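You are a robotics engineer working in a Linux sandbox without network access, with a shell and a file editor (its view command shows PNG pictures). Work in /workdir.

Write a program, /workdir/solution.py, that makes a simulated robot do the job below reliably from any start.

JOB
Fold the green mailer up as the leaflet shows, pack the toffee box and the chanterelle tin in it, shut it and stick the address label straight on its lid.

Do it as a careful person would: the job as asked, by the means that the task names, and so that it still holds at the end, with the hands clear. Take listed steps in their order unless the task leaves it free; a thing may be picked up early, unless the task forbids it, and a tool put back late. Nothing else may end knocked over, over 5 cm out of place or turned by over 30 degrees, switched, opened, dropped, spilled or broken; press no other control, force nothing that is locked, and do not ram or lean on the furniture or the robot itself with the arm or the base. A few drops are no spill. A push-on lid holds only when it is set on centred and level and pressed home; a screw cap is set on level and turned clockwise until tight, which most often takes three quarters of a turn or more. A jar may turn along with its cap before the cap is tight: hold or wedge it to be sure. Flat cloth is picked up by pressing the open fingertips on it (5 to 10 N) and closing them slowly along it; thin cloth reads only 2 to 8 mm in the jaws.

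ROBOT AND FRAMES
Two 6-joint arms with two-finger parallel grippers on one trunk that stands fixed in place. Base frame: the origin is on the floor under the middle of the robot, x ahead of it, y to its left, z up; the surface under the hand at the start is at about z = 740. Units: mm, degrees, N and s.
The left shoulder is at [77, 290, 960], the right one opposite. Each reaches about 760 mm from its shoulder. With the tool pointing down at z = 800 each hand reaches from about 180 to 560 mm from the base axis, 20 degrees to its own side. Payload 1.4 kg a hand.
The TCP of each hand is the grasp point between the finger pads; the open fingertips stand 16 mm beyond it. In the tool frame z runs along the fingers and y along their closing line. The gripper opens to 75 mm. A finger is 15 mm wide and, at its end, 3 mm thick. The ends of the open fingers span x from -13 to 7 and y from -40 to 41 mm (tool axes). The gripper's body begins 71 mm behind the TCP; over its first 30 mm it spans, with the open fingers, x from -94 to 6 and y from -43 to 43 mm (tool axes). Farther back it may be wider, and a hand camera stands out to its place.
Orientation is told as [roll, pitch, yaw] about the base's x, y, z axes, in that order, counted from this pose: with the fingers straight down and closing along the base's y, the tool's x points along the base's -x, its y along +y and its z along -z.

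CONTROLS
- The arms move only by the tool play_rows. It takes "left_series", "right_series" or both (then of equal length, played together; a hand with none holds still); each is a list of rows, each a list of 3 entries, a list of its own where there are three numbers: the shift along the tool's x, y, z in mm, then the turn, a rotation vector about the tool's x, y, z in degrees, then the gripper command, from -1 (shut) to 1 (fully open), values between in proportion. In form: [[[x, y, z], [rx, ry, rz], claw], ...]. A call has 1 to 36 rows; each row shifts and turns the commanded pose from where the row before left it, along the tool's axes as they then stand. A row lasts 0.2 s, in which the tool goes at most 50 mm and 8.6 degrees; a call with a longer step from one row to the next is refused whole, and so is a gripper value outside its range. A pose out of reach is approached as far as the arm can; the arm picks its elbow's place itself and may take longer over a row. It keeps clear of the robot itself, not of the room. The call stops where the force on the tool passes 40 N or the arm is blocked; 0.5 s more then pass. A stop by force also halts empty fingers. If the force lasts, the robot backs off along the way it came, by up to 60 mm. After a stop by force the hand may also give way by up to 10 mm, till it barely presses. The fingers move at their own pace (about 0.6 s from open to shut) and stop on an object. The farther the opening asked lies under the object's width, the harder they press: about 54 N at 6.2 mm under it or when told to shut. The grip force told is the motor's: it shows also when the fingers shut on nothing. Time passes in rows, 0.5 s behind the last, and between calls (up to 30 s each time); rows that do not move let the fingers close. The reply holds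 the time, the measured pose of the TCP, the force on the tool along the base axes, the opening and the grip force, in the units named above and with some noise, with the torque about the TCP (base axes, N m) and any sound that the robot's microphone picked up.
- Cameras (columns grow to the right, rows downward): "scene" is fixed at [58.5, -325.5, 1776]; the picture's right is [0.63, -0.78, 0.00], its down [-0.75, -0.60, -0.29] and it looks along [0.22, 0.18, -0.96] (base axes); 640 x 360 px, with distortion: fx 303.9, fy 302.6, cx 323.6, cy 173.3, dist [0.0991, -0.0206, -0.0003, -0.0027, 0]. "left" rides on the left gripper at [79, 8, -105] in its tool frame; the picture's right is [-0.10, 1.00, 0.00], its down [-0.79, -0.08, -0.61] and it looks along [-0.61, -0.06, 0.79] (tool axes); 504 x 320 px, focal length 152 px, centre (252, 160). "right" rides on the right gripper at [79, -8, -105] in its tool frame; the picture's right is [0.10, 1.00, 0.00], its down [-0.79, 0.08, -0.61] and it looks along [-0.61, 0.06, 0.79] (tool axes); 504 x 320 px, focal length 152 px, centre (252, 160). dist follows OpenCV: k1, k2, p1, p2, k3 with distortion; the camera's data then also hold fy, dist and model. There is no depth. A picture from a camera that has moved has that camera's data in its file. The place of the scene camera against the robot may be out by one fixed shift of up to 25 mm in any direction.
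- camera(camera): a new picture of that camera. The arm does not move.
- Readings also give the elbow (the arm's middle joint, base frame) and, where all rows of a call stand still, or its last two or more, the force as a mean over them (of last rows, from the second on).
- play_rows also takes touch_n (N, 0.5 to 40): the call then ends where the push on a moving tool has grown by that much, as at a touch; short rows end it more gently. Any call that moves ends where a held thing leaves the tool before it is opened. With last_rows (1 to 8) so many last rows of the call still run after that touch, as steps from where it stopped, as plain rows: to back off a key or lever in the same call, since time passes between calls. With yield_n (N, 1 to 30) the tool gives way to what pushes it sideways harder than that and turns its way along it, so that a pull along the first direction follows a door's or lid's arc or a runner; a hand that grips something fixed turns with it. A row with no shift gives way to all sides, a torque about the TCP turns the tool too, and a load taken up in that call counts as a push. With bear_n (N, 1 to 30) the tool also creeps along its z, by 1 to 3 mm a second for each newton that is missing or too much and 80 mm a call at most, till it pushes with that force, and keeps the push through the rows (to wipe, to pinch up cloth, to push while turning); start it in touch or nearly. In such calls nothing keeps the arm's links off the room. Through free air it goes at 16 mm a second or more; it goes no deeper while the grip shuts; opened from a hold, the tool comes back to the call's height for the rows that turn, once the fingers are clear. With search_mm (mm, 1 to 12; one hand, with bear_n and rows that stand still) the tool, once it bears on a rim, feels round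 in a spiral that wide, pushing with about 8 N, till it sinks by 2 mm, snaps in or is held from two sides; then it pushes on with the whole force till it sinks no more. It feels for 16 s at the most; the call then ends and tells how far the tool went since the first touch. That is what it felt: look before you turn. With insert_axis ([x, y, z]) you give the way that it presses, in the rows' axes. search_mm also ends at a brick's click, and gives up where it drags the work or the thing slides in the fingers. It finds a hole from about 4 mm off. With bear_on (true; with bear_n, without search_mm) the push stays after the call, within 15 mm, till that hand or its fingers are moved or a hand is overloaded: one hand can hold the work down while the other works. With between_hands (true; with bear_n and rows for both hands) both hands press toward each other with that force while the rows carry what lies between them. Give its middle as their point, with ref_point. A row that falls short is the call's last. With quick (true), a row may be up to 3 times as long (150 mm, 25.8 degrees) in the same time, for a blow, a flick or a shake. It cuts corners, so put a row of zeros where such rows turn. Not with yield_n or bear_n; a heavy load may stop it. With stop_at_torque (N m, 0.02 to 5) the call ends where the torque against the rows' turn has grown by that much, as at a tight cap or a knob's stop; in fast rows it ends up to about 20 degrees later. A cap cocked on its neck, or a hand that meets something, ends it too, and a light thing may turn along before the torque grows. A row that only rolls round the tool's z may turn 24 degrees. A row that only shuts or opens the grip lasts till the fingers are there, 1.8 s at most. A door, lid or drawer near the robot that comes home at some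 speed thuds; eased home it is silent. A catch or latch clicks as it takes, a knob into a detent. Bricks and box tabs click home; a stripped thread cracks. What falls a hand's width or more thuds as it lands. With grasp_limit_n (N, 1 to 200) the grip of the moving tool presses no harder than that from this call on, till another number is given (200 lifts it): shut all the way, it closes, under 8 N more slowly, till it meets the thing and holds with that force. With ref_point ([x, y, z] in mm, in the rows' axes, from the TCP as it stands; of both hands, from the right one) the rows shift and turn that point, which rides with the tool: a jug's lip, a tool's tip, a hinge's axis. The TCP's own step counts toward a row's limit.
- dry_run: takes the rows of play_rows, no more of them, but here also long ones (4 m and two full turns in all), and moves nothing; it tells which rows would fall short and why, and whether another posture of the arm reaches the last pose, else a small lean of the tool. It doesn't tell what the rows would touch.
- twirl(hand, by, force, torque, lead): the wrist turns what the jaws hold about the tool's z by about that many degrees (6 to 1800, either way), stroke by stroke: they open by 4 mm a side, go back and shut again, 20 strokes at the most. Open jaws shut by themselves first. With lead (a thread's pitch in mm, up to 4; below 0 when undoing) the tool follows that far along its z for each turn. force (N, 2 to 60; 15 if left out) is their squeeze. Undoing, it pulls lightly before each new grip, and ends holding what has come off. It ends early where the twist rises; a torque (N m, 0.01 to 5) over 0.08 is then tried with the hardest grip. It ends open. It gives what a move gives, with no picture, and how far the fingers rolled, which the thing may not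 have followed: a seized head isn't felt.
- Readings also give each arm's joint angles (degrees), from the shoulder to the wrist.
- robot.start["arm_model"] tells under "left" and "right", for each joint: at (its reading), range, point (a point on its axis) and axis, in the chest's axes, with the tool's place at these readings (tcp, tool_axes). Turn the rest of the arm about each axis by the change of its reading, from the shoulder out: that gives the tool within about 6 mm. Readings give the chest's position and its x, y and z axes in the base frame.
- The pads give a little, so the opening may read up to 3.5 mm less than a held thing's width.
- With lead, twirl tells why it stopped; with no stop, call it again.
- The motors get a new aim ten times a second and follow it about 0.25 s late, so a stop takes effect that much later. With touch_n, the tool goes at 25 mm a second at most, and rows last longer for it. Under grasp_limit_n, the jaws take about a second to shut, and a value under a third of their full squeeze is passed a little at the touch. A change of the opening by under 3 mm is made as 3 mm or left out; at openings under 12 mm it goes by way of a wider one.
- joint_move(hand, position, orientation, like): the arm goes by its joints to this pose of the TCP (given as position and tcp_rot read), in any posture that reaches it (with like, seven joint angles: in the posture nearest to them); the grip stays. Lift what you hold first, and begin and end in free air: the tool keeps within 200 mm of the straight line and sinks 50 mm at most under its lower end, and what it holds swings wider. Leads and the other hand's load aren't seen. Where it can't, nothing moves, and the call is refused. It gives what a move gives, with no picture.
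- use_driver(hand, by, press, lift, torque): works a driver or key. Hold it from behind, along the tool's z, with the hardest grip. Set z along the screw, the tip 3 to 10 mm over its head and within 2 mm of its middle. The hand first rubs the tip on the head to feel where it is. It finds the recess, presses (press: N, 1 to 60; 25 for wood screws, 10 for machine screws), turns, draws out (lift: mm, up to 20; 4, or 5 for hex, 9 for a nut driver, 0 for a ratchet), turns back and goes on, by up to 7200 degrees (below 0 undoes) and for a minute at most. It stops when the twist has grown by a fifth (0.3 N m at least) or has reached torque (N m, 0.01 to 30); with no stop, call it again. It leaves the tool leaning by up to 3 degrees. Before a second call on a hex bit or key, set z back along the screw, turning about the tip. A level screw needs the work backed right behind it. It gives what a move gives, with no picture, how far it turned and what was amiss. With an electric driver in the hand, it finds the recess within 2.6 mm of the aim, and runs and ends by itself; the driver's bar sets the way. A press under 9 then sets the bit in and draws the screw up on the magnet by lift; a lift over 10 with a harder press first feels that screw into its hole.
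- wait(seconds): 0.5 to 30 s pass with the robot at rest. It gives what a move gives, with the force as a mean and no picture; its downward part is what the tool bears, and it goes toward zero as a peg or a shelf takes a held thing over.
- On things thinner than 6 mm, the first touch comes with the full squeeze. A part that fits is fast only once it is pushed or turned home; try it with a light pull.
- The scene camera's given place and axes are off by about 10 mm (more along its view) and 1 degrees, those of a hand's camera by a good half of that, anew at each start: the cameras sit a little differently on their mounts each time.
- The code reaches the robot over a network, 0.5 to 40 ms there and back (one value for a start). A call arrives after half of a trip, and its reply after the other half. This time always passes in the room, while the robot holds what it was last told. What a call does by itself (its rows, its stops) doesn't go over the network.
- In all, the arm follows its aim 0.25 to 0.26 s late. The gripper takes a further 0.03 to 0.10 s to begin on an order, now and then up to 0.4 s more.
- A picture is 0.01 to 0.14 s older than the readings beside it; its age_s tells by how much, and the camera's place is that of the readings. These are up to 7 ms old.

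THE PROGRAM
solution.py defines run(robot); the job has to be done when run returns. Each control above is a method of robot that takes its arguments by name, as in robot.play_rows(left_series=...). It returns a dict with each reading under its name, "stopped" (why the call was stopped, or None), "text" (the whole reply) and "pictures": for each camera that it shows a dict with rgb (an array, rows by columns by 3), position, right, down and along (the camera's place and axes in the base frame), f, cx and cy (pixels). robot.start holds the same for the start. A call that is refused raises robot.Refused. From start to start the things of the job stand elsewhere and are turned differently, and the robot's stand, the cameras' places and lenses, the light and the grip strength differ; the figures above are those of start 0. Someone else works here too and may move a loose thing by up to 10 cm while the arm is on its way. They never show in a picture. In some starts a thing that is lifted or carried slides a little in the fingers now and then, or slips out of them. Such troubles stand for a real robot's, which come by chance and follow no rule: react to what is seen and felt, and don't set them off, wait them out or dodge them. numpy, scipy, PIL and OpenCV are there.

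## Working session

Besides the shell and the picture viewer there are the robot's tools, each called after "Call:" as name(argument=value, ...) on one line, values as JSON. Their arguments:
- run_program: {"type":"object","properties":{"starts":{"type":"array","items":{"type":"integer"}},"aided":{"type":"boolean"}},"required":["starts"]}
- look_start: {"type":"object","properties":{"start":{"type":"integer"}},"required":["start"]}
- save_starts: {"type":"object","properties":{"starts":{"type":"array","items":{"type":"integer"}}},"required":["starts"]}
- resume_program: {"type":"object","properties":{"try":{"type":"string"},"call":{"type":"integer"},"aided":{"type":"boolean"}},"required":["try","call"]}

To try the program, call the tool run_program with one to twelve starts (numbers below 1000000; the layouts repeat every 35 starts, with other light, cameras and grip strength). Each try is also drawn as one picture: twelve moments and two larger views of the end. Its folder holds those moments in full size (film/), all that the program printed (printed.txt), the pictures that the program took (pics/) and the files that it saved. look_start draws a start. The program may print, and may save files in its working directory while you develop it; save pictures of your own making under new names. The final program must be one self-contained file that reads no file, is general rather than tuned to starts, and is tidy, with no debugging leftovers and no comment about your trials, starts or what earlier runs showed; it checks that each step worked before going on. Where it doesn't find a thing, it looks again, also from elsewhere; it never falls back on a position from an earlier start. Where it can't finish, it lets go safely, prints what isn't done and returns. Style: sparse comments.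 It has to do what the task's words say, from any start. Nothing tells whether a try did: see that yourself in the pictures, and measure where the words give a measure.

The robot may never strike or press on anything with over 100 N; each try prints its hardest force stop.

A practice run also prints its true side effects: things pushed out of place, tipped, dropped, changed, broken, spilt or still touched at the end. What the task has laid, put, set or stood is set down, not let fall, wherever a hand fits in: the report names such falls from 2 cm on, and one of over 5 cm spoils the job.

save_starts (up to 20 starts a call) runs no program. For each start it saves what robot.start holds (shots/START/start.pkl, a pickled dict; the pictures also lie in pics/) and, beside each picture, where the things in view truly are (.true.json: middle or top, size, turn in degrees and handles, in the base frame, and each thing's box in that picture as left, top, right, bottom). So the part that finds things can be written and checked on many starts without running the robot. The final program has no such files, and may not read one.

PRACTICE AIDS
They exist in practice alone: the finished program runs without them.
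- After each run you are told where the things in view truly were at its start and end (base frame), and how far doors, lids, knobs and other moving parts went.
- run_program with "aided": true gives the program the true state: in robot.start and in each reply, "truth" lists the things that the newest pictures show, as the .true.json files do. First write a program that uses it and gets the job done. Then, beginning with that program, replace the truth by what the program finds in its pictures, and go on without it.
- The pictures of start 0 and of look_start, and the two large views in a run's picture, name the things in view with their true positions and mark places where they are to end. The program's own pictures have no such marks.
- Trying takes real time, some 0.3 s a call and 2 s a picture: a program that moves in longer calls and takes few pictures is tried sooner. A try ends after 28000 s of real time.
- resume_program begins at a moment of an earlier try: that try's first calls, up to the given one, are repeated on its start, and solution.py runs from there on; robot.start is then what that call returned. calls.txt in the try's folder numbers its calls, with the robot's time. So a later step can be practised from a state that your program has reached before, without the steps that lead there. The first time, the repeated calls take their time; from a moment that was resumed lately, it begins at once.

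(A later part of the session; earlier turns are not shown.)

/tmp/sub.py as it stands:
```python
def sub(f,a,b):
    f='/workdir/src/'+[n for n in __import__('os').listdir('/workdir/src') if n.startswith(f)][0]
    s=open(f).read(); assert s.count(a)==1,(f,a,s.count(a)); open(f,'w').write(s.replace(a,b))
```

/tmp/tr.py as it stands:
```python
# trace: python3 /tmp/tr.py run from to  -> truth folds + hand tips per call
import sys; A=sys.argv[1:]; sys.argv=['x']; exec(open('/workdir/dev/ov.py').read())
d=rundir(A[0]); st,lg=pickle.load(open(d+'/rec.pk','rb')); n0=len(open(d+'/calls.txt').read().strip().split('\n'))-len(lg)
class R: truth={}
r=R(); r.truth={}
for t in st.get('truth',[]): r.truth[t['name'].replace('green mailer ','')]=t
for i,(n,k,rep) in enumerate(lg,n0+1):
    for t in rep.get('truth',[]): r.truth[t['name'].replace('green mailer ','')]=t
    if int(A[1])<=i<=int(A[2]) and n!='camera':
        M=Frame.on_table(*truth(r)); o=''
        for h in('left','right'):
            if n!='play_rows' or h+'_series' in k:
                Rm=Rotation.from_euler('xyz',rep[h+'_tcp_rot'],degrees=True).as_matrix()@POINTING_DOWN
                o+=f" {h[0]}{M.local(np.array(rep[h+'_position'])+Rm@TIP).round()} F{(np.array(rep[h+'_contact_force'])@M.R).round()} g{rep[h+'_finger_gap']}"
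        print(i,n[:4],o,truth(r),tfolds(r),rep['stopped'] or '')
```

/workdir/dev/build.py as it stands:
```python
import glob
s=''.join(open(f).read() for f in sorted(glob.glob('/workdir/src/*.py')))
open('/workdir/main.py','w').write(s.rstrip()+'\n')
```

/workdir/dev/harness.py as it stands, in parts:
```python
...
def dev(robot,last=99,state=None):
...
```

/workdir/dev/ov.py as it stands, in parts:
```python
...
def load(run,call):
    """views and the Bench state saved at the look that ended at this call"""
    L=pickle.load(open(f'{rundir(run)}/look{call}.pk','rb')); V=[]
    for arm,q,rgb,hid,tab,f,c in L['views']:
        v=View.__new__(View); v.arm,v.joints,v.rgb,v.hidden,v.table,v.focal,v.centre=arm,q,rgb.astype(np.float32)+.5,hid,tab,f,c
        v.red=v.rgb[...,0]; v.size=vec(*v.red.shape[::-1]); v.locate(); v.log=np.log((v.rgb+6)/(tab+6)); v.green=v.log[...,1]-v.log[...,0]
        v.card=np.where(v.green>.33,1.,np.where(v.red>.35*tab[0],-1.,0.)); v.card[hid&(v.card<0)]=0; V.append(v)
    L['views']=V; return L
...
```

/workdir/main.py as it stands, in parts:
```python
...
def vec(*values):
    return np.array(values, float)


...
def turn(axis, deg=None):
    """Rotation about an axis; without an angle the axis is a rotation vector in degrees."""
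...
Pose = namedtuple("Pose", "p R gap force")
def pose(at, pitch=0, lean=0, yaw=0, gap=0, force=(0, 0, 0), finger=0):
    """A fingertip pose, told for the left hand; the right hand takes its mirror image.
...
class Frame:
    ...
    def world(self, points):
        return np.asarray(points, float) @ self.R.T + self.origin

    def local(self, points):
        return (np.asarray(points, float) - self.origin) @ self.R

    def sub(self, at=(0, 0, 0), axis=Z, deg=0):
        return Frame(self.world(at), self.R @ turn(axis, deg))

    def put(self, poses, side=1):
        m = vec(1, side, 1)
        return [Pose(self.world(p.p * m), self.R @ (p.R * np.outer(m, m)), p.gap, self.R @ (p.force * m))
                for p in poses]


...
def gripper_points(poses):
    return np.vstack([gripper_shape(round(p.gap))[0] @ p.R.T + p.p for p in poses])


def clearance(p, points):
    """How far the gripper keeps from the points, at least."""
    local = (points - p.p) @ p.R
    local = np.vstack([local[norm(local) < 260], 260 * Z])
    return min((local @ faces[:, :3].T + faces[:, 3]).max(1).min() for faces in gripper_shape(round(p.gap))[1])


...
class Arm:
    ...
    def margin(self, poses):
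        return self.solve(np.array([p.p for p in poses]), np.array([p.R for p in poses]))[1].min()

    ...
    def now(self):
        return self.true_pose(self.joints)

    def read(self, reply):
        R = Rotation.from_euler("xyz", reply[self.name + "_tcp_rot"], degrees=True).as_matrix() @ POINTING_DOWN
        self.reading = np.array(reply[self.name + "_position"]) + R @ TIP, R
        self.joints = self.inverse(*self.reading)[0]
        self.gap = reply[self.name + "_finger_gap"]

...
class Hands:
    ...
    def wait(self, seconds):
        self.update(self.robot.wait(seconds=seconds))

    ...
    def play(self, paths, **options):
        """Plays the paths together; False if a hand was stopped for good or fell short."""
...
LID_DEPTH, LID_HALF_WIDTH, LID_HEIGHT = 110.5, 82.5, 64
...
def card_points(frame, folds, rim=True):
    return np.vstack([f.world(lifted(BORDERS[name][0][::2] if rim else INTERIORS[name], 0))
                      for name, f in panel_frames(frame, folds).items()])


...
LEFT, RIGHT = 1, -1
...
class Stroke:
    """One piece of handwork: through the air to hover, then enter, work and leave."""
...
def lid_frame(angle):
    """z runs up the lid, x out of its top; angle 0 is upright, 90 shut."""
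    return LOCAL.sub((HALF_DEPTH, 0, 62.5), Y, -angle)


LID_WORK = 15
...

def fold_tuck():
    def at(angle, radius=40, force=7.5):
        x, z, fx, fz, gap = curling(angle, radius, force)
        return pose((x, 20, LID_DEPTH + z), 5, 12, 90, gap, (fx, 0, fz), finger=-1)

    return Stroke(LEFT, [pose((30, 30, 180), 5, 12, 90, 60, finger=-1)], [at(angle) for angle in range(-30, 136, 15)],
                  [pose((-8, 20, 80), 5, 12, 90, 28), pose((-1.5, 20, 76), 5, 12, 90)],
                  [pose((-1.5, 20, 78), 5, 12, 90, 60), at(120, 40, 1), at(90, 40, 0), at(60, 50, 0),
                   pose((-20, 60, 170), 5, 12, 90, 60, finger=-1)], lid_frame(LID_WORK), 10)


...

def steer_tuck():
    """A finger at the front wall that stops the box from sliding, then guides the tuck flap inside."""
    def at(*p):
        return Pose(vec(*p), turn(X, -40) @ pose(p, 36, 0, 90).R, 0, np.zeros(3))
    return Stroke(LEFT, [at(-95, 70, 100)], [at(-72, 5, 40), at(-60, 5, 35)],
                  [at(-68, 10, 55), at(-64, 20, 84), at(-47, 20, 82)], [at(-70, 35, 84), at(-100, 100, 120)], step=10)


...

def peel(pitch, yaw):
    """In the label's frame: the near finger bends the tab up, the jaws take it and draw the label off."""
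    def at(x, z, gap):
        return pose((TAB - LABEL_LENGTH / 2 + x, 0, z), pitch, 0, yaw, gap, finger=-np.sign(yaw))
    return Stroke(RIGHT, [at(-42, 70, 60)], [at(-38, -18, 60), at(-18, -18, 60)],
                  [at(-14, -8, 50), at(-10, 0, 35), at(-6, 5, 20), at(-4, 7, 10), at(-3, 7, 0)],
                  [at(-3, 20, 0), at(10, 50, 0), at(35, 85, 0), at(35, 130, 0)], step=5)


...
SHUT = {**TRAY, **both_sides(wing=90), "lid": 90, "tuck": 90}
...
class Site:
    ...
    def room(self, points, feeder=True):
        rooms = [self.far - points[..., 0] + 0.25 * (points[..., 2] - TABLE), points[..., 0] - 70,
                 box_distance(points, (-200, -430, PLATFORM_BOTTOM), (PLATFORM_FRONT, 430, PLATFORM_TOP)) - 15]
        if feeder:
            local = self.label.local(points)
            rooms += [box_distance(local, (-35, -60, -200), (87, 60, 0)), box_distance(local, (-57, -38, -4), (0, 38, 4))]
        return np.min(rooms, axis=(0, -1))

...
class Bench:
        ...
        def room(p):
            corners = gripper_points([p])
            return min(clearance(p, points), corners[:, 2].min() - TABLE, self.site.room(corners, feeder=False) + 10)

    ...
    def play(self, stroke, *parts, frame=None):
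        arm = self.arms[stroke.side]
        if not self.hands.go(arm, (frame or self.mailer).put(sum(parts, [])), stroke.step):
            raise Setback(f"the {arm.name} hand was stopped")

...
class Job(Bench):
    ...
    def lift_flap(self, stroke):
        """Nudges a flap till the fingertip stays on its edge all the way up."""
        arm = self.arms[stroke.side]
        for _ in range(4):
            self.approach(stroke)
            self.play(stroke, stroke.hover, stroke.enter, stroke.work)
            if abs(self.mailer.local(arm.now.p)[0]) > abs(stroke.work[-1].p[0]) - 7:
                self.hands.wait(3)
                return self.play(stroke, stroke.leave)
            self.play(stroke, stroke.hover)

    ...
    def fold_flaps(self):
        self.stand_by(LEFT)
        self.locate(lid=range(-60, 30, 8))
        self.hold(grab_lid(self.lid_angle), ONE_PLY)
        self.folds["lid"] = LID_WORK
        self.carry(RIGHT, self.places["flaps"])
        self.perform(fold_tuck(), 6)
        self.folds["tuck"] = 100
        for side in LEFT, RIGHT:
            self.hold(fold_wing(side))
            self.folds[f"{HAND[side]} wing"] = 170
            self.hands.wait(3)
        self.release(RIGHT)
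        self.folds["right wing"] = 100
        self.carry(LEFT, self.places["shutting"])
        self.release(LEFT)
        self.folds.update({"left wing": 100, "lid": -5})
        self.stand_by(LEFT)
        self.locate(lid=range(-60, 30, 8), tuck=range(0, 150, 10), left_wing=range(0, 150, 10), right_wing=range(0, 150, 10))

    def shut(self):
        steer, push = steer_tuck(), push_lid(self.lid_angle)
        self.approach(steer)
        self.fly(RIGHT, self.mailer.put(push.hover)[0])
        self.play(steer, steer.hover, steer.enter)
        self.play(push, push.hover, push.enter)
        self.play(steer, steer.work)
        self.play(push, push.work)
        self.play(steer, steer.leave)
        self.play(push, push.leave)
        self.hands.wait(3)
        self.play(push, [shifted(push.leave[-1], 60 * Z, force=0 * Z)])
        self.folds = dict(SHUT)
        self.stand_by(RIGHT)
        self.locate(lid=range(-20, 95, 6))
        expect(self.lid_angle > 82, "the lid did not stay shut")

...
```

Call:
resume_program(try="075_start10", call=240, aided=true)

```text
start 10: the program ran to its end; ended at 633 s after 24 calls; force stops 0; side effects: none; picture: runs/077_start10/film.png
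truly, at the start (base frame, mm): green mailer middle [448.0, 16.0, 741.0], turned -179.0 degrees; toffee box middle [595.0, 214.0, 749.0], turned -37.0 degrees; green mailer inside top [448.0, 12.0, 743.0], turned -179.0 degrees; chanterelle tin middle [458.0, 313.0, 749.0], turned -46.0 degrees; address label middle [569.0, -438.0, 815.0], turned -77.0 degrees; green mailer right back ear middle [334.0, -70.0, 741.0], turned to 0.0 degrees (shut 90.0, open 0.0); green mailer right lid wing middle [345.0, -158.0, 741.0], turned to 0.0 degrees (shut 90.0, open 0.0); green mailer right outer wall middle [324.0, 15.0, 741.0], turned to -0.0 degrees (shut 90.0, open 0.0); green mailer right wall top middle [290.0, 15.0, 741.0], turned to -0.0 degrees (shut 90.0, open 0.0); green mailer right inner wall middle [256.0, 14.0, 741.0], turned to -0.0 degrees (shut 90.0, open 0.0); green mailer back wall middle [448.0, -71.0, 741.0], turned to -0.0 degrees (shut 90.0, open 0.0); green mailer lid middle [449.0, -156.0, 741.0], turned to -0.0 degrees (shut 90.0, open 0.0); green mailer right front ear middle [332.0, 101.0, 741.0], turned to -0.0 degrees (shut 90.0, open 0.0); green mailer tuck flap middle [450.0, -238.0, 741.0], turned to -0.0 degrees (shut 90.0, open 0.0); green mailer front wall middle [447.0, 103.0, 741.0], turned to 0.0 degrees (shut 90.0, open 0.0); green mailer left lid wing middle [554.0, -156.0, 741.0], turned to 0.0 degrees (shut 90.0, open 0.0)
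truly, at the end (base frame, mm): green mailer middle [403.0, -45.0, 741.0], turned -98.0 degrees; chanterelle tin middle [400.0, -46.0, 770.0], turned -98.0 degrees; address label middle [569.0, -438.0, 815.0], turned -77.0 degrees; green mailer lid middle [403.0, -45.0, 801.0], turned to 90.8 degrees (shut 90.0, open 0.0); green mailer front wall middle [347.0, -37.0, 772.0], turned to 89.5 degrees (shut 90.0, open 0.0); green mailer tuck flap middle [354.0, -38.0, 772.0], turned to 98.8 degrees (shut 90.0, open 0.0); green mailer right wall top middle [390.0, -134.0, 803.0], turned to 83.6 degrees (shut 90.0, open 0.0); green mailer right lid wing middle [392.0, -122.0, 778.0], turned to 99.5 degrees (shut 90.0, open 0.0); green mailer left wall top middle [416.0, 44.0, 803.0], turned to 86.0 degrees (shut 90.0, open 0.0); green mailer left lid wing middle [414.0, 31.0, 779.0], turned to 103.2 degrees (shut 90.0, open 0.0); green mailer right inner wall middle [391.0, -130.0, 773.0], turned to 95.6 degrees (shut 90.0, open 0.0); green mailer right front ear middle [359.0, -130.0, 771.0], turned to 89.5 degrees (shut 90.0, open 0.0); green mailer left inner wall middle [415.0, 41.0, 773.0], turned to 93.3 degrees (shut 90.0, open 0.0); green mailer left outer wall middle [416.0, 48.0, 772.0], turned to 89.6 degrees (shut 90.0, open 0.0); green mailer right outer wall middle [390.0, -137.0, 772.0], turned to 89.6 degrees (shut 90.0, open 0.0); green mailer back wall middle [458.0, -53.0, 772.0], turned to 91.2 degrees (shut 90.0, open 0.0)
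truly, parts that move: green mailer right back ear turns from 90 (shut) to 0 (open) degrees: 0 at the start, 0 to 0 on the way, 0 at the end; green mailer right lid wing turns from 90 (shut) to 0 (open) degrees: 0 at the start, 0 to 99.6 on the way, 99.5 at the end; green mailer right outer wall turns from 90 (shut) to 0 (open) degrees: -0 at the start, -0 to 89.6 on the way, 89.6 at the end; green mailer right wall top turns from 90 (shut) to 0 (open) degrees: -0 at the start, -0 to 83.6 on the way, 83.6 at the end; green mailer right inner wall turns from 90 (shut) to 0 (open) degrees: -0 at the start, -0 to 95.7 on the way, 95.6 at the end; green mailer back wall turns from 90 (shut) to 0 (open) degrees: -0 at the start, -0 to 91.3 on the way, 91.2 at the end; green mailer lid turns from 90 (shut) to 0 (open) degrees: -0 at the start, -0 to 91.5 on the way, 90.8 at the end; green mailer right front ear turns from 90 (shut) to 0 (open) degrees: -0 at the start, -0 to 89.5 on the way, 89.5 at the end
down 250 [89.3, 91.3, 91.5, 98.8] [393. -42.  -3.]
squeeze 253 [89.5, 91.3, 91.5, 98.8] [399. -43.  -6.]
[-50.7  46.7  56.2] 54.05373742723909
off 254 [89.5, 91.3, 91.5, 98.8] [399. -43.  -6.]
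-> 256 [89.4, 91.0, 65.3, 104.1] [399. -43.  -6.]
down 257 [89.4, 91.3, 91.5, 98.8] [399. -43.  -6.]
squeeze 260 [89.5, 91.3, 91.5, 98.8] [403. -45.  -8.]
[-32.7  44.9  71.5] 47.95765787727479
off 261 [89.5, 91.3, 91.5, 98.8] [403. -45.  -8.]
-> 263 [89.5, 91.2, 90.8, 98.8] [403. -45.  -8.]
 264 [89.5, 91.2, 90.8, 98.8] [403. -45.  -8.]
11 ok @264 141s fr90 ba91 li91 tu99 lfe90 lbe90 lw103 lo90 lr86 li93 rfe90 rbe90 rw100 ro90 rr84 ri96
```

```bash
cd /workdir && python3 - <<'E'
exec(open('/tmp/sub.py').read())
sub('c','''def fold_tuck():
''','''def fold_tuck():
    """The flap is left short of a right angle: its spring against the front wall keeps the lid shut."""
''')
sub('c',"""[at(angle) for angle in range(-30, 136, 15)],
                  [pose((-8, 20, 80), 5, 12, 90, 28), pose((-1.5, 20, 76), 5, 12, 90)],
                  [pose((-1.5, 20, 78), 5, 12, 90, 60), at(120, 40, 1), at(90, 40, 0), at(60, 50, 0),
                   pose((-20, 60, 170), 5, 12, 90, 60, finger=-1)], lid_frame(LID_WORK), 10)""",
"""[at(-30)], [at(angle) for angle in range(-15, 121, 15)],
                  [at(95, 40, 2), at(70, 40, 0), at(40, 50, 0), pose((0, 60, 180), 5, 12, 90, 60, finger=-1)],
                  lid_frame(LID_WORK), 10)""")
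s=open('src/c_moves.py').read(); a=s.index("def steer_tuck("); b=s.index("def peel(")
open('src/c_moves.py','w').write(s[:a]+'''def steer_tuck(lid=55, tuck=70):
    """A finger at the front wall that stops the box from sliding, then guides the tuck flap inside."""
    def at(*p, force=(0, 0, 0)):
        return Pose(vec(*p), turn(X, -40) @ pose(p, 36, 0, 90).R, 0, vec(*force))

    def on_flap(angle, force):
        flap = lid_frame(lid).sub((0, 0, LID_DEPTH), Y, -angle)
        return at(*flap.world((4, 20, 42)), force=-force * flap.R[:, 0])

    sweep = zip(np.linspace(min(tuck, 90) - 22, 110, 6), np.linspace(0, 3.5, 6))
    return Stroke(LEFT, [at(-95, 70, 100)], [at(-72, 5, 40), at(-60, 5, 35)],
                  [at(-85, 15, 50), at(-100, 20, 105)] + [on_flap(*spec) for spec in sweep],
                  [at(-72, 35, 84), at(-100, 100, 120)], step=10)


def push_lid(angle=-5):
    def at(angle, force):
        lid = lid_frame(angle)
        return pose(lid.world((7, 0, np.interp(angle, [20, 55, 75, 85], [85, 65, 65, 85]))), 0, 50, 15, 0, -force * lid.R[:, 0])
    return Stroke(RIGHT, [pose((100, 130, 170), 15, 45)], [at(min(angle, -3) - 12, 0)] + [at(a, 4) for a in (10, 30, 45, 56)],
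                  [at(62, 5), at(68, 5), at(74, 5)], [at(80, 4), at(85, 4), at(90, 4), at(90, 12)], step=8)


'''+s[b:])
sub('f',"""        self.folds["tuck"] = 100
""","""        self.folds["tuck"] = 70
""")
sub('f',"""        self.play(push, push.hover, push.enter)
""","""        self.play(push, push.hover, push.enter)
        x, _, z = lid_frame(0).local(self.mailer.local(self.arms[RIGHT].now.p))
        steer = steer_tuck(np.degrees(np.arctan2(-x, z)) + 6, self.folds["tuck"])
""")
sub('f',"self.hands.wait(3)\n        self.play(push, [shifted","self.hands.wait(8)\n        self.play(push, [shifted")
E
python3 dev/build.py; cat > /tmp/m1.py <<'E'
import sys,pickle; sys.path.insert(0,'/workdir')
from main import *
np.set_printoptions(precision=0,suppress=True,linewidth=170)
job,n,tr=pickle.load(open('/workdir/runs/075_start10/step10.pk','rb')); M=job.mailer; a=job.arms[LEFT]
R=M.put(push_lid().enter[-1:]); s=steer_tuck()
for p,l in zip(M.put(s.poses),s.poses): print(l.p,round(a.margin([p])),round(clearance(p,gripper_points(R))),round(clearance(p,card_points(M,{**SHUT,'lid':55,'tuck':70}))),round(job.site.room(gripper_points([p]))))
E
python3 /tmp/m1.py;  cat > solution.py <<'E'
exec(open('/workdir/dev/harness.py').read())
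main.ATTEMPTS=1
def run(robot): dev(robot,last=11,state=(75,9))
E
```

```text
[-95.  70. 100.] 24 97 20 20
[-72.   5.  40.] 37 41 7 31
[-60.   5.  35.] 39 32 1 39
[-85.  15.  50.] 34 59 18 28
[-100.   20.  105.] 34 73 18 16
[-76.  20. 120.] 38 59 14 44
[-74.  20. 111.] 37 55 7 43
[-70.  20. 103.] 37 50 3 45
[-64.  20.  96.] 37 47 2 50
[-57.  20.  90.] 38 44 -1 57
[-49.  20.  86.] 39 39 0 65
[-72.  35.  84.] 32 57 -2 42
[-100.  100.  120.] 20 125 43 25
```

Call:
resume_program(try="075_start10", call=211, aided=true)

```text
start 10: the program ran to its end; ended at 583 s after 44 calls; force stops 0; side effects: none; picture: runs/078_start10/film.png
truly, at the start (base frame, mm): green mailer middle [448.0, 16.0, 741.0], turned -179.0 degrees; toffee box middle [595.0, 214.0, 749.0], turned -37.0 degrees; green mailer inside top [448.0, 12.0, 743.0], turned -179.0 degrees; chanterelle tin middle [458.0, 313.0, 749.0], turned -46.0 degrees; address label middle [569.0, -438.0, 815.0], turned -77.0 degrees; green mailer right back ear middle [334.0, -70.0, 741.0], turned to 0.0 degrees (shut 90.0, open 0.0); green mailer right lid wing middle [345.0, -158.0, 741.0], turned to 0.0 degrees (shut 90.0, open 0.0); green mailer right outer wall middle [324.0, 15.0, 741.0], turned to -0.0 degrees (shut 90.0, open 0.0); green mailer right wall top middle [290.0, 15.0, 741.0], turned to -0.0 degrees (shut 90.0, open 0.0); green mailer right inner wall middle [256.0, 14.0, 741.0], turned to -0.0 degrees (shut 90.0, open 0.0); green mailer back wall middle [448.0, -71.0, 741.0], turned to -0.0 degrees (shut 90.0, open 0.0); green mailer lid middle [449.0, -156.0, 741.0], turned to -0.0 degrees (shut 90.0, open 0.0); green mailer right front ear middle [332.0, 101.0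, 741.0], turned to -0.0 degrees (shut 90.0, open 0.0); green mailer tuck flap middle [450.0, -238.0, 741.0], turned to -0.0 degrees (shut 90.0, open 0.0); green mailer front wall middle [447.0, 103.0, 741.0], turned to 0.0 degrees (shut 90.0, open 0.0); green mailer left lid wing middle [554.0, -156.0, 741.0], turned to 0.0 degrees (shut 90.0, open 0.0)
truly, at the end (base frame, mm): green mailer middle [311.0, -38.0, 741.0], turned -104.0 degrees; toffee box middle [308.0, -36.0, 752.0], turned -104.0 degrees; chanterelle tin middle [310.0, -39.0, 770.0], turned -104.0 degrees; address label middle [569.0, -438.0, 815.0], turned -77.0 degrees; green mailer left lid wing middle [351.0, 32.0, 853.0], turned to 103.0 degrees (shut 90.0, open 0.0); green mailer left wall top middle [332.0, 50.0, 803.0], turned to 86.1 degrees (shut 90.0, open 0.0); green mailer left outer wall middle [333.0, 53.0, 772.0], turned to 89.6 degrees (shut 90.0, open 0.0); green mailer tuck flap middle [317.0, -39.0, 913.0], turned to 72.0 degrees (shut 90.0, open 0.0); green mailer lid middle [354.0, -48.0, 856.0], turned to 10.4 degrees (shut 90.0, open 0.0); green mailer front wall middle [256.0, -24.0, 772.0], turned to 90.0 degrees (shut 90.0, open 0.0); green mailer right lid wing middle [314.0, -119.0, 853.0], turned to 99.3 degrees (shut 90.0, open 0.0); green mailer back wall middle [365.0, -51.0, 772.0], turned to 91.1 degrees (shut 90.0, open 0.0); green mailer right wall top middle [289.0, -125.0, 803.0], turned to 83.7 degrees (shut 90.0, open 0.0); green mailer right inner wall middle [290.0, -121.0, 773.0], turned to 95.6 degrees (shut 90.0, open 0.0); green mailer right outer wall middle [288.0, -128.0, 772.0], turned to 89.6 degrees (shut 90.0, open 0.0); label feeder middle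 [594.0, -432.0, 777.0], turned -77.0 degrees
truly, parts that move: green mailer right back ear turns from 90 (shut) to 0 (open) degrees: 0 at the start, 0 to 90 on the way, 89.5 at the end; green mailer right lid wing turns from 90 (shut) to 0 (open) degrees: 0 at the start, -0.9 to 172 on the way, 99.3 at the end; green mailer right outer wall turns from 90 (shut) to 0 (open) degrees: -0 at the start, -0 to 90.4 on the way, 89.6 at the end; green mailer right wall top turns from 90 (shut) to 0 (open) degrees: -0 at the start, -0 to 83.7 on the way, 83.7 at the end; green mailer right inner wall turns from 90 (shut) to 0 (open) degrees: -0 at the start, -0 to 102.3 on the way, 95.6 at the end; green mailer back wall turns from 90 (shut) to 0 (open) degrees: -0 at the start, -0 to 92.4 on the way, 91.1 at the end; green mailer lid turns from 90 (shut) to 0 (open) degrees: -0 at the start, -41.9 to 49.5 on the way, 10.4 at the end; green mailer right front ear turns from 90 (shut) to 0 (open) degrees: -0 at the start, -0 to 90 on the way, 89.5 at the end
10 ok @240 206s fr90 ba90 li5 tu72 lfe90 lbe90 lw104 lo90 lr86 li93 rfe90 rbe90 rw100 ro90 rr84 ri96
Setback: the lid did not stay shut.
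11 FAIL @255 57s fr90 ba91 li10 tu72 lfe90 lbe90 lw103 lo90 lr86 li93 rfe90 rbe90 rw99 ro90 rr84 ri96
```

```bash
cd /workdir && python3 /tmp/tr.py last 222 270 | sed 's/lfe90 lbe90//; s/rfe90 rbe90//; s/lo90 lr8. li9.//; s/ro90 rr8. ri9.//' | cut -c1-170; grep look runs/078*/log.txt | cut -c1-250 | sed 's/[lr][fb]e[-0-9]*\/[-0-9]* //g'
```

```text
223 play  l[ 33.  28. 154.] F[-3.  2.  4.] g56.9 [394. -38.  -5.] fr89 ba91 li15 tu122     
224 wait  l[ 34.  27. 154.] F[-2.  1.  5.] g56.9 r[ 45. -69. 103.] F[ 0. -0.  2.] g2.1 [394. -38.  -5.] fr89 ba91 li15 tu123     
225 play  l[ 42.  65. 244.] F[ 0. -0. -1.] g60.0 [394. -38.  -6.] fr89 ba91 li14 tu72     
226 play  l[105. 171. 146.] F[0. 0. 1.] g49.9 [394. -38.  -6.] fr89 ba91 li14 tu72     
228 play  l[48. 69. 97.] F[-1.  9. 10.] g3.3 [397. -42.  -5.] fr89 ba91 li15 tu72  lw172    
229 wait  l[48. 69. 97.] F[-1.  7.  9.] g3.3 r[ 43. -68. 103.] F[ 1. -3.  2.] g2.1 [397. -42.  -5.] fr89 ba91 li15 tu72  lw172    
230 play  r[  23. -162.  146.] F[-4.  3. -0.] g40.1 [401. -46.  -3.] fr89 ba91 li15 tu72  lw172    
231 play  r[  88. -166.  154.] F[-4.  1.  0.] g50.0 [401. -46.  -3.] fr90 ba91 li15 tu72  lw172    
233 play  r[ 43. -67. 106.] F[-6. -7. 13.] g4.3 [404. -46.  -2.] fr90 ba91 li19 tu72  lw172   rw172  
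234 wait  l[50. 69. 97.] F[1. 4. 6.] g3.1 r[ 43. -67. 106.] F[-4. -6. 12.] g4.3 [404. -46.  -2.] fr90 ba91 li19 tu72  lw172   rw172  
235 play  r[  32. -155.  138.] F[-0.  1. -2.] g50.3 [405. -47.  -2.] fr90 ba90 li17 tu72  lw172   rw100  
236 play  l[48. 73. 97.] F[-2. -1.  5.] g3.1 [396. -47.  -1.] fr90 ba90 li16 tu72  lw172   rw100  
237 play  l[ 44. 166. 130.] F[ 4.  0. -2.] g50.0 [396. -47.  -1.] fr90 ba90 li5 tu72  lw104   rw100  
238 play  l[-82. 226. 170.] F[-0. -1. -1.] g75.0 [396. -47.  -1.] fr90 ba90 li5 tu72  lw104   rw100  
241 play  l[-96.  71.  99.] F[ 1. -0.  2.] g0.0 [396. -47.  -1.] fr90 ba90 li5 tu72  lw104   rw100  
244 play  r[ 100. -133.  177.] F[-0. -0.  1.] g0.0 [396. -47.  -1.] fr90 ba90 li5 tu72  lw104   rw100  
245 play  l[-59.   8.  33.] F[-3.  1.  2.] g0.0 [396. -47.  -1.] fr90 ba90 li5 tu72  lw104   rw100  
246 play  r[  8.  -1. 111.] F[ 7. -1.  3.] g0.0 [393. -48.  -2.] fr90 ba91 li50 tu72  lw103   rw100  
247 play  l[ 1. 22. 87.] F[-4.  2.  1.] g0.0 [349. -45.  -9.] fr90 ba91 li10 tu82  lw103   rw99  
248 play  r[58.  0. 88.] F[ 1. -0.  2.] g0.0 [337. -43. -12.] fr90 ba91 li4 tu80  lw103   rw99  
249 play  l[-56.  88. 119.] F[ 2. -2. -1.] g0.0 [334. -43. -12.] fr90 ba91 li8 tu72  lw103   rw99  
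250 play  r[ 62. -12.  54.] F[ 3.  1. -1.] g0.0 [311. -37. -14.] fr90 ba91 li9 tu72  lw103   rw99  
251 wait  l[-35.  85. 119.] F[ 1. -1. -1.] g0.0 r[ 61. -12.  54.] F[ 1.  0. -0.] g0.0 [311. -37. -14.] fr90 ba91 li9 tu72  lw103   rw99  
252 play  r[ 57.   1. 137.] F[ 3.  1. -1.] g0.0 [311. -37. -14.] fr90 ba91 li9 tu72  lw103   rw99  
253 play  r[  69. -210.  175.] F[4. 2. 0.] g75.0 [311. -38. -14.] fr90 ba91 li10 tu72  lw103   rw99  
 [214] look True [385. -85. -14.] d [-1.  3.  1.] err [-5. -2. -1.] [(257, 0.97), (255, 0.97)] fr93/89 ba87/89 li-39/-41 tu8/8 lo94/90 ro89/90
 [217] look True [384. -83. -14.] d [-1.  2.  0.] err [-6.  0. -1.] [(283, 0.69), (284, 0.69)] fr86/89 ba88/89 li-39/-41 tu8/8 lo89/90 ro87/90
 [222] look True [392. -41.  -7.] d [ 6. -6. -2.] err [-2. -1. -1.] [(164, 0.79), (165, 0.79)] fr90/89 ba91/90 li14/14 tu6/8 lo88/90 ro88/90
 [227] look True [392. -40.  -7.] d [-0.  1.  0.] err [-2. -2. -1.] [(124, 0.84)] fr90/89 ba90/91 li14/14 tu70/72 lo89/90 ro87/90
 [232] look True [395. -51.  -3.] d [  3. -11.   4.] err [-6. -5. -0.] [(176, 0.74), (177, 0.7)] fr93/90 ba90/91 li15/15 tu70/72 lo90/90 ro89/90 lw170/172
 [240] look True [390. -50.  -1.] d [  4. -15.   4.] err [-6. -3.  0.] [(292, 0.8), (304, 0.8)] fr95/90 ba90/90 li6/5 tu70/72 lo89/90 ro88/90 lw99/104 rw105/100
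 [243] look True [390. -51.  -1.] d [ 0. -1. -0.] err [-6. -4.  0.] [(286, 0.78), (286, 0.78)] fr95/90 ba91/90 li5/5 tu78/72 lo89/90 ro86/90 lw100/104 rw101/100
 [255] look True [306. -38. -14.] d [-84.  12. -13.] err [-5. -0. -0.] [(27, 0.08), (35, 0.12), (297, 0.73), (319, 0.81)] fr81/90 ba91/91 li11/10 tu90/72 lo89/90 ro93/90 lw90/103 rw93/99
```

```bash
cd /workdir; ls; wc -l src/*.py; cat dev/harness.py; cat solution.py
```

```text
dev
main.py
pics
runs
shots
solution.py
src
start0
  370 src/a_base.py
  400 src/b_vision.py
  260 src/c_moves.py
  123 src/d_plan.py
  244 src/e_bench.py
  308 src/f_job.py
 1705 total
# dev solution: exec'd from solution.py. Pickles the Job after each step so that resume_program can go on from there.
import sys,importlib,numpy as np
sys.path.insert(0,'/workdir'); sys.dont_write_bytecode=True
import main; importlib.reload(main)
exec(open('/workdir/dev/hooks.py').read())
from main import *
LOG=open('log.txt','w')
def log(*a): print(*a,file=LOG,flush=True)
def short(n): return ''.join(w[0] for w in n.split()) if ' ' in n else n[:2]
TN={'front':'front wall','back':'back wall','lid':'lid','tuck':'tuck flap'}
for h in('left','right'): TN.update({f'{h} front ear':f'{h} front ear',f'{h} back ear':f'{h} back ear',f'{h} wing':f'{h} lid wing',f'{h} outer':f'{h} outer wall',f'{h} ridge':f'{h} wall top',f'{h} inner':f'{h} inner wall'})
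def truth(r):
    m=r.truth.get('green mailer'); return np.array([*m['centre'][:2],wrap(m['yaw']+90)]) if m else np.zeros(3)
def tfolds(r): return ' '.join(f"{short(k)}{r.truth[v]['now']:.0f}" for k,v in TN.items() if v in r.truth and abs(r.truth[v]['now'])>1)
_fit=main.fit_card; FIT=[]
VIEWS=[]
def fit_card2(*a):
    o=_fit(*a); FIT.append(o); VIEWS[:]=a[0]; return o
main.fit_card=fit_card2
_look=Bench.look
def look(s,scans):
    FIT.clear(); t0=time.time(); before=s.mailer.place; f0=dict(s.folds); ok=_look(s,scans); r=s.hands.robot; e=s.mailer.place-truth(r); e[2]=wrap(e[2]); d=s.mailer.place-before; d[2]=wrap(d[2])
    log(f' [{r.n}] look',ok,s.mailer.place.round(),'d',d.round(),'err',e.round(),[(int(f[2]),round(float(f[3]),2)) for f in FIT],
        ' '.join(f"{short(k)}{v:.0f}/{r.truth.get(TN[k],{}).get('now',np.nan):.0f}" for k,v in s.folds.items() if k.split()[-1] not in('ridge','inner')))
    pickle.dump(dict(views=[(v.arm,v.joints,v.rgb.astype(np.uint8),v.hidden,v.table,v.focal,v.centre) for v in VIEWS],before=before,f0=f0,place=s.mailer.place,folds=s.folds,scans=scans,truth=r.truth),open(f'look{r.n}.pk','wb'))
    return ok
Bench.look=look
_play=Hands.play
def play(s,paths,**k):
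    ok=_play(s,paths,**k); r=s.robot
    for a in paths:
        if np.linalg.norm(a.goal.force)>0 or not ok:
            log(f' [{r.n}]',a.name[0],'' if ok else 'FAILED','off',(a.now.p-a.goal.p).round(1),'F',a.goal.force.round(),'felt',np.round(r.last.get(a.name+'_contact_force',[0])),'gap',a.gap)
    return ok
Hands.play=play
def dev(robot,last=99,state=None):
    if state:
        d=sorted(glob.glob(f'/workdir/runs/{state[0]:03d}_*'+(f'start{state[2]}' if len(state)>2 else '')))[0]
        job,n,tr=pickle.load(open(f'{d}/step{state[1]}.pk','rb')); r=Rec(robot,n); r.truth={**tr,**r.truth}; job.hands.robot=r; first=state[1]+1
        for a in job.hands.arms: a.table=getattr(a,'table',np.array([215,196,166.] if a.side>0 else [175,163,137.]))
        if not hasattr(job.site,'edges'): job.site.edges=np.array([[-1,0,255.],[0,1,-430]])
        for side,k in job.holds.items():
            for v in vars(main).values():
                if isinstance(v,Stroke) and v.side==k.side and len(v.poses)==len(k.poses) and np.allclose([p.p for p in v.poses],[p.p for p in k.poses]): job.holds[side]=v
    else: r=Rec(robot); job=Job(r); first=0
    try:
        for i,(what,step) in list(enumerate(job.steps()))[first:last+1]:
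            t0=time.time(); log('==',i,what); ok=job.attempt(step)
            print(i,'ok' if ok else 'FAIL',f'@{r.n} {time.time()-t0:.0f}s',tfolds(r) if i>1 else '',flush=True)
            if i==0 and ok: log({k:v.round() for k,v in job.places.items()},'label',job.label.place,{k:v.place for k,v in job.goods.items()},'err',job.mailer.place-truth(r))
            if not ok: break
            job.hands.robot=None; pickle.dump((job,r.n,r.truth),open(f'step{i}.pk','wb')); job.hands.robot=r
        else:
            if last==99: job.withdraw()
    finally: r.save()
exec(open('/workdir/dev/harness.py').read())
main.ATTEMPTS=1
def run(robot): dev(robot,last=11,state=(75,9))
```

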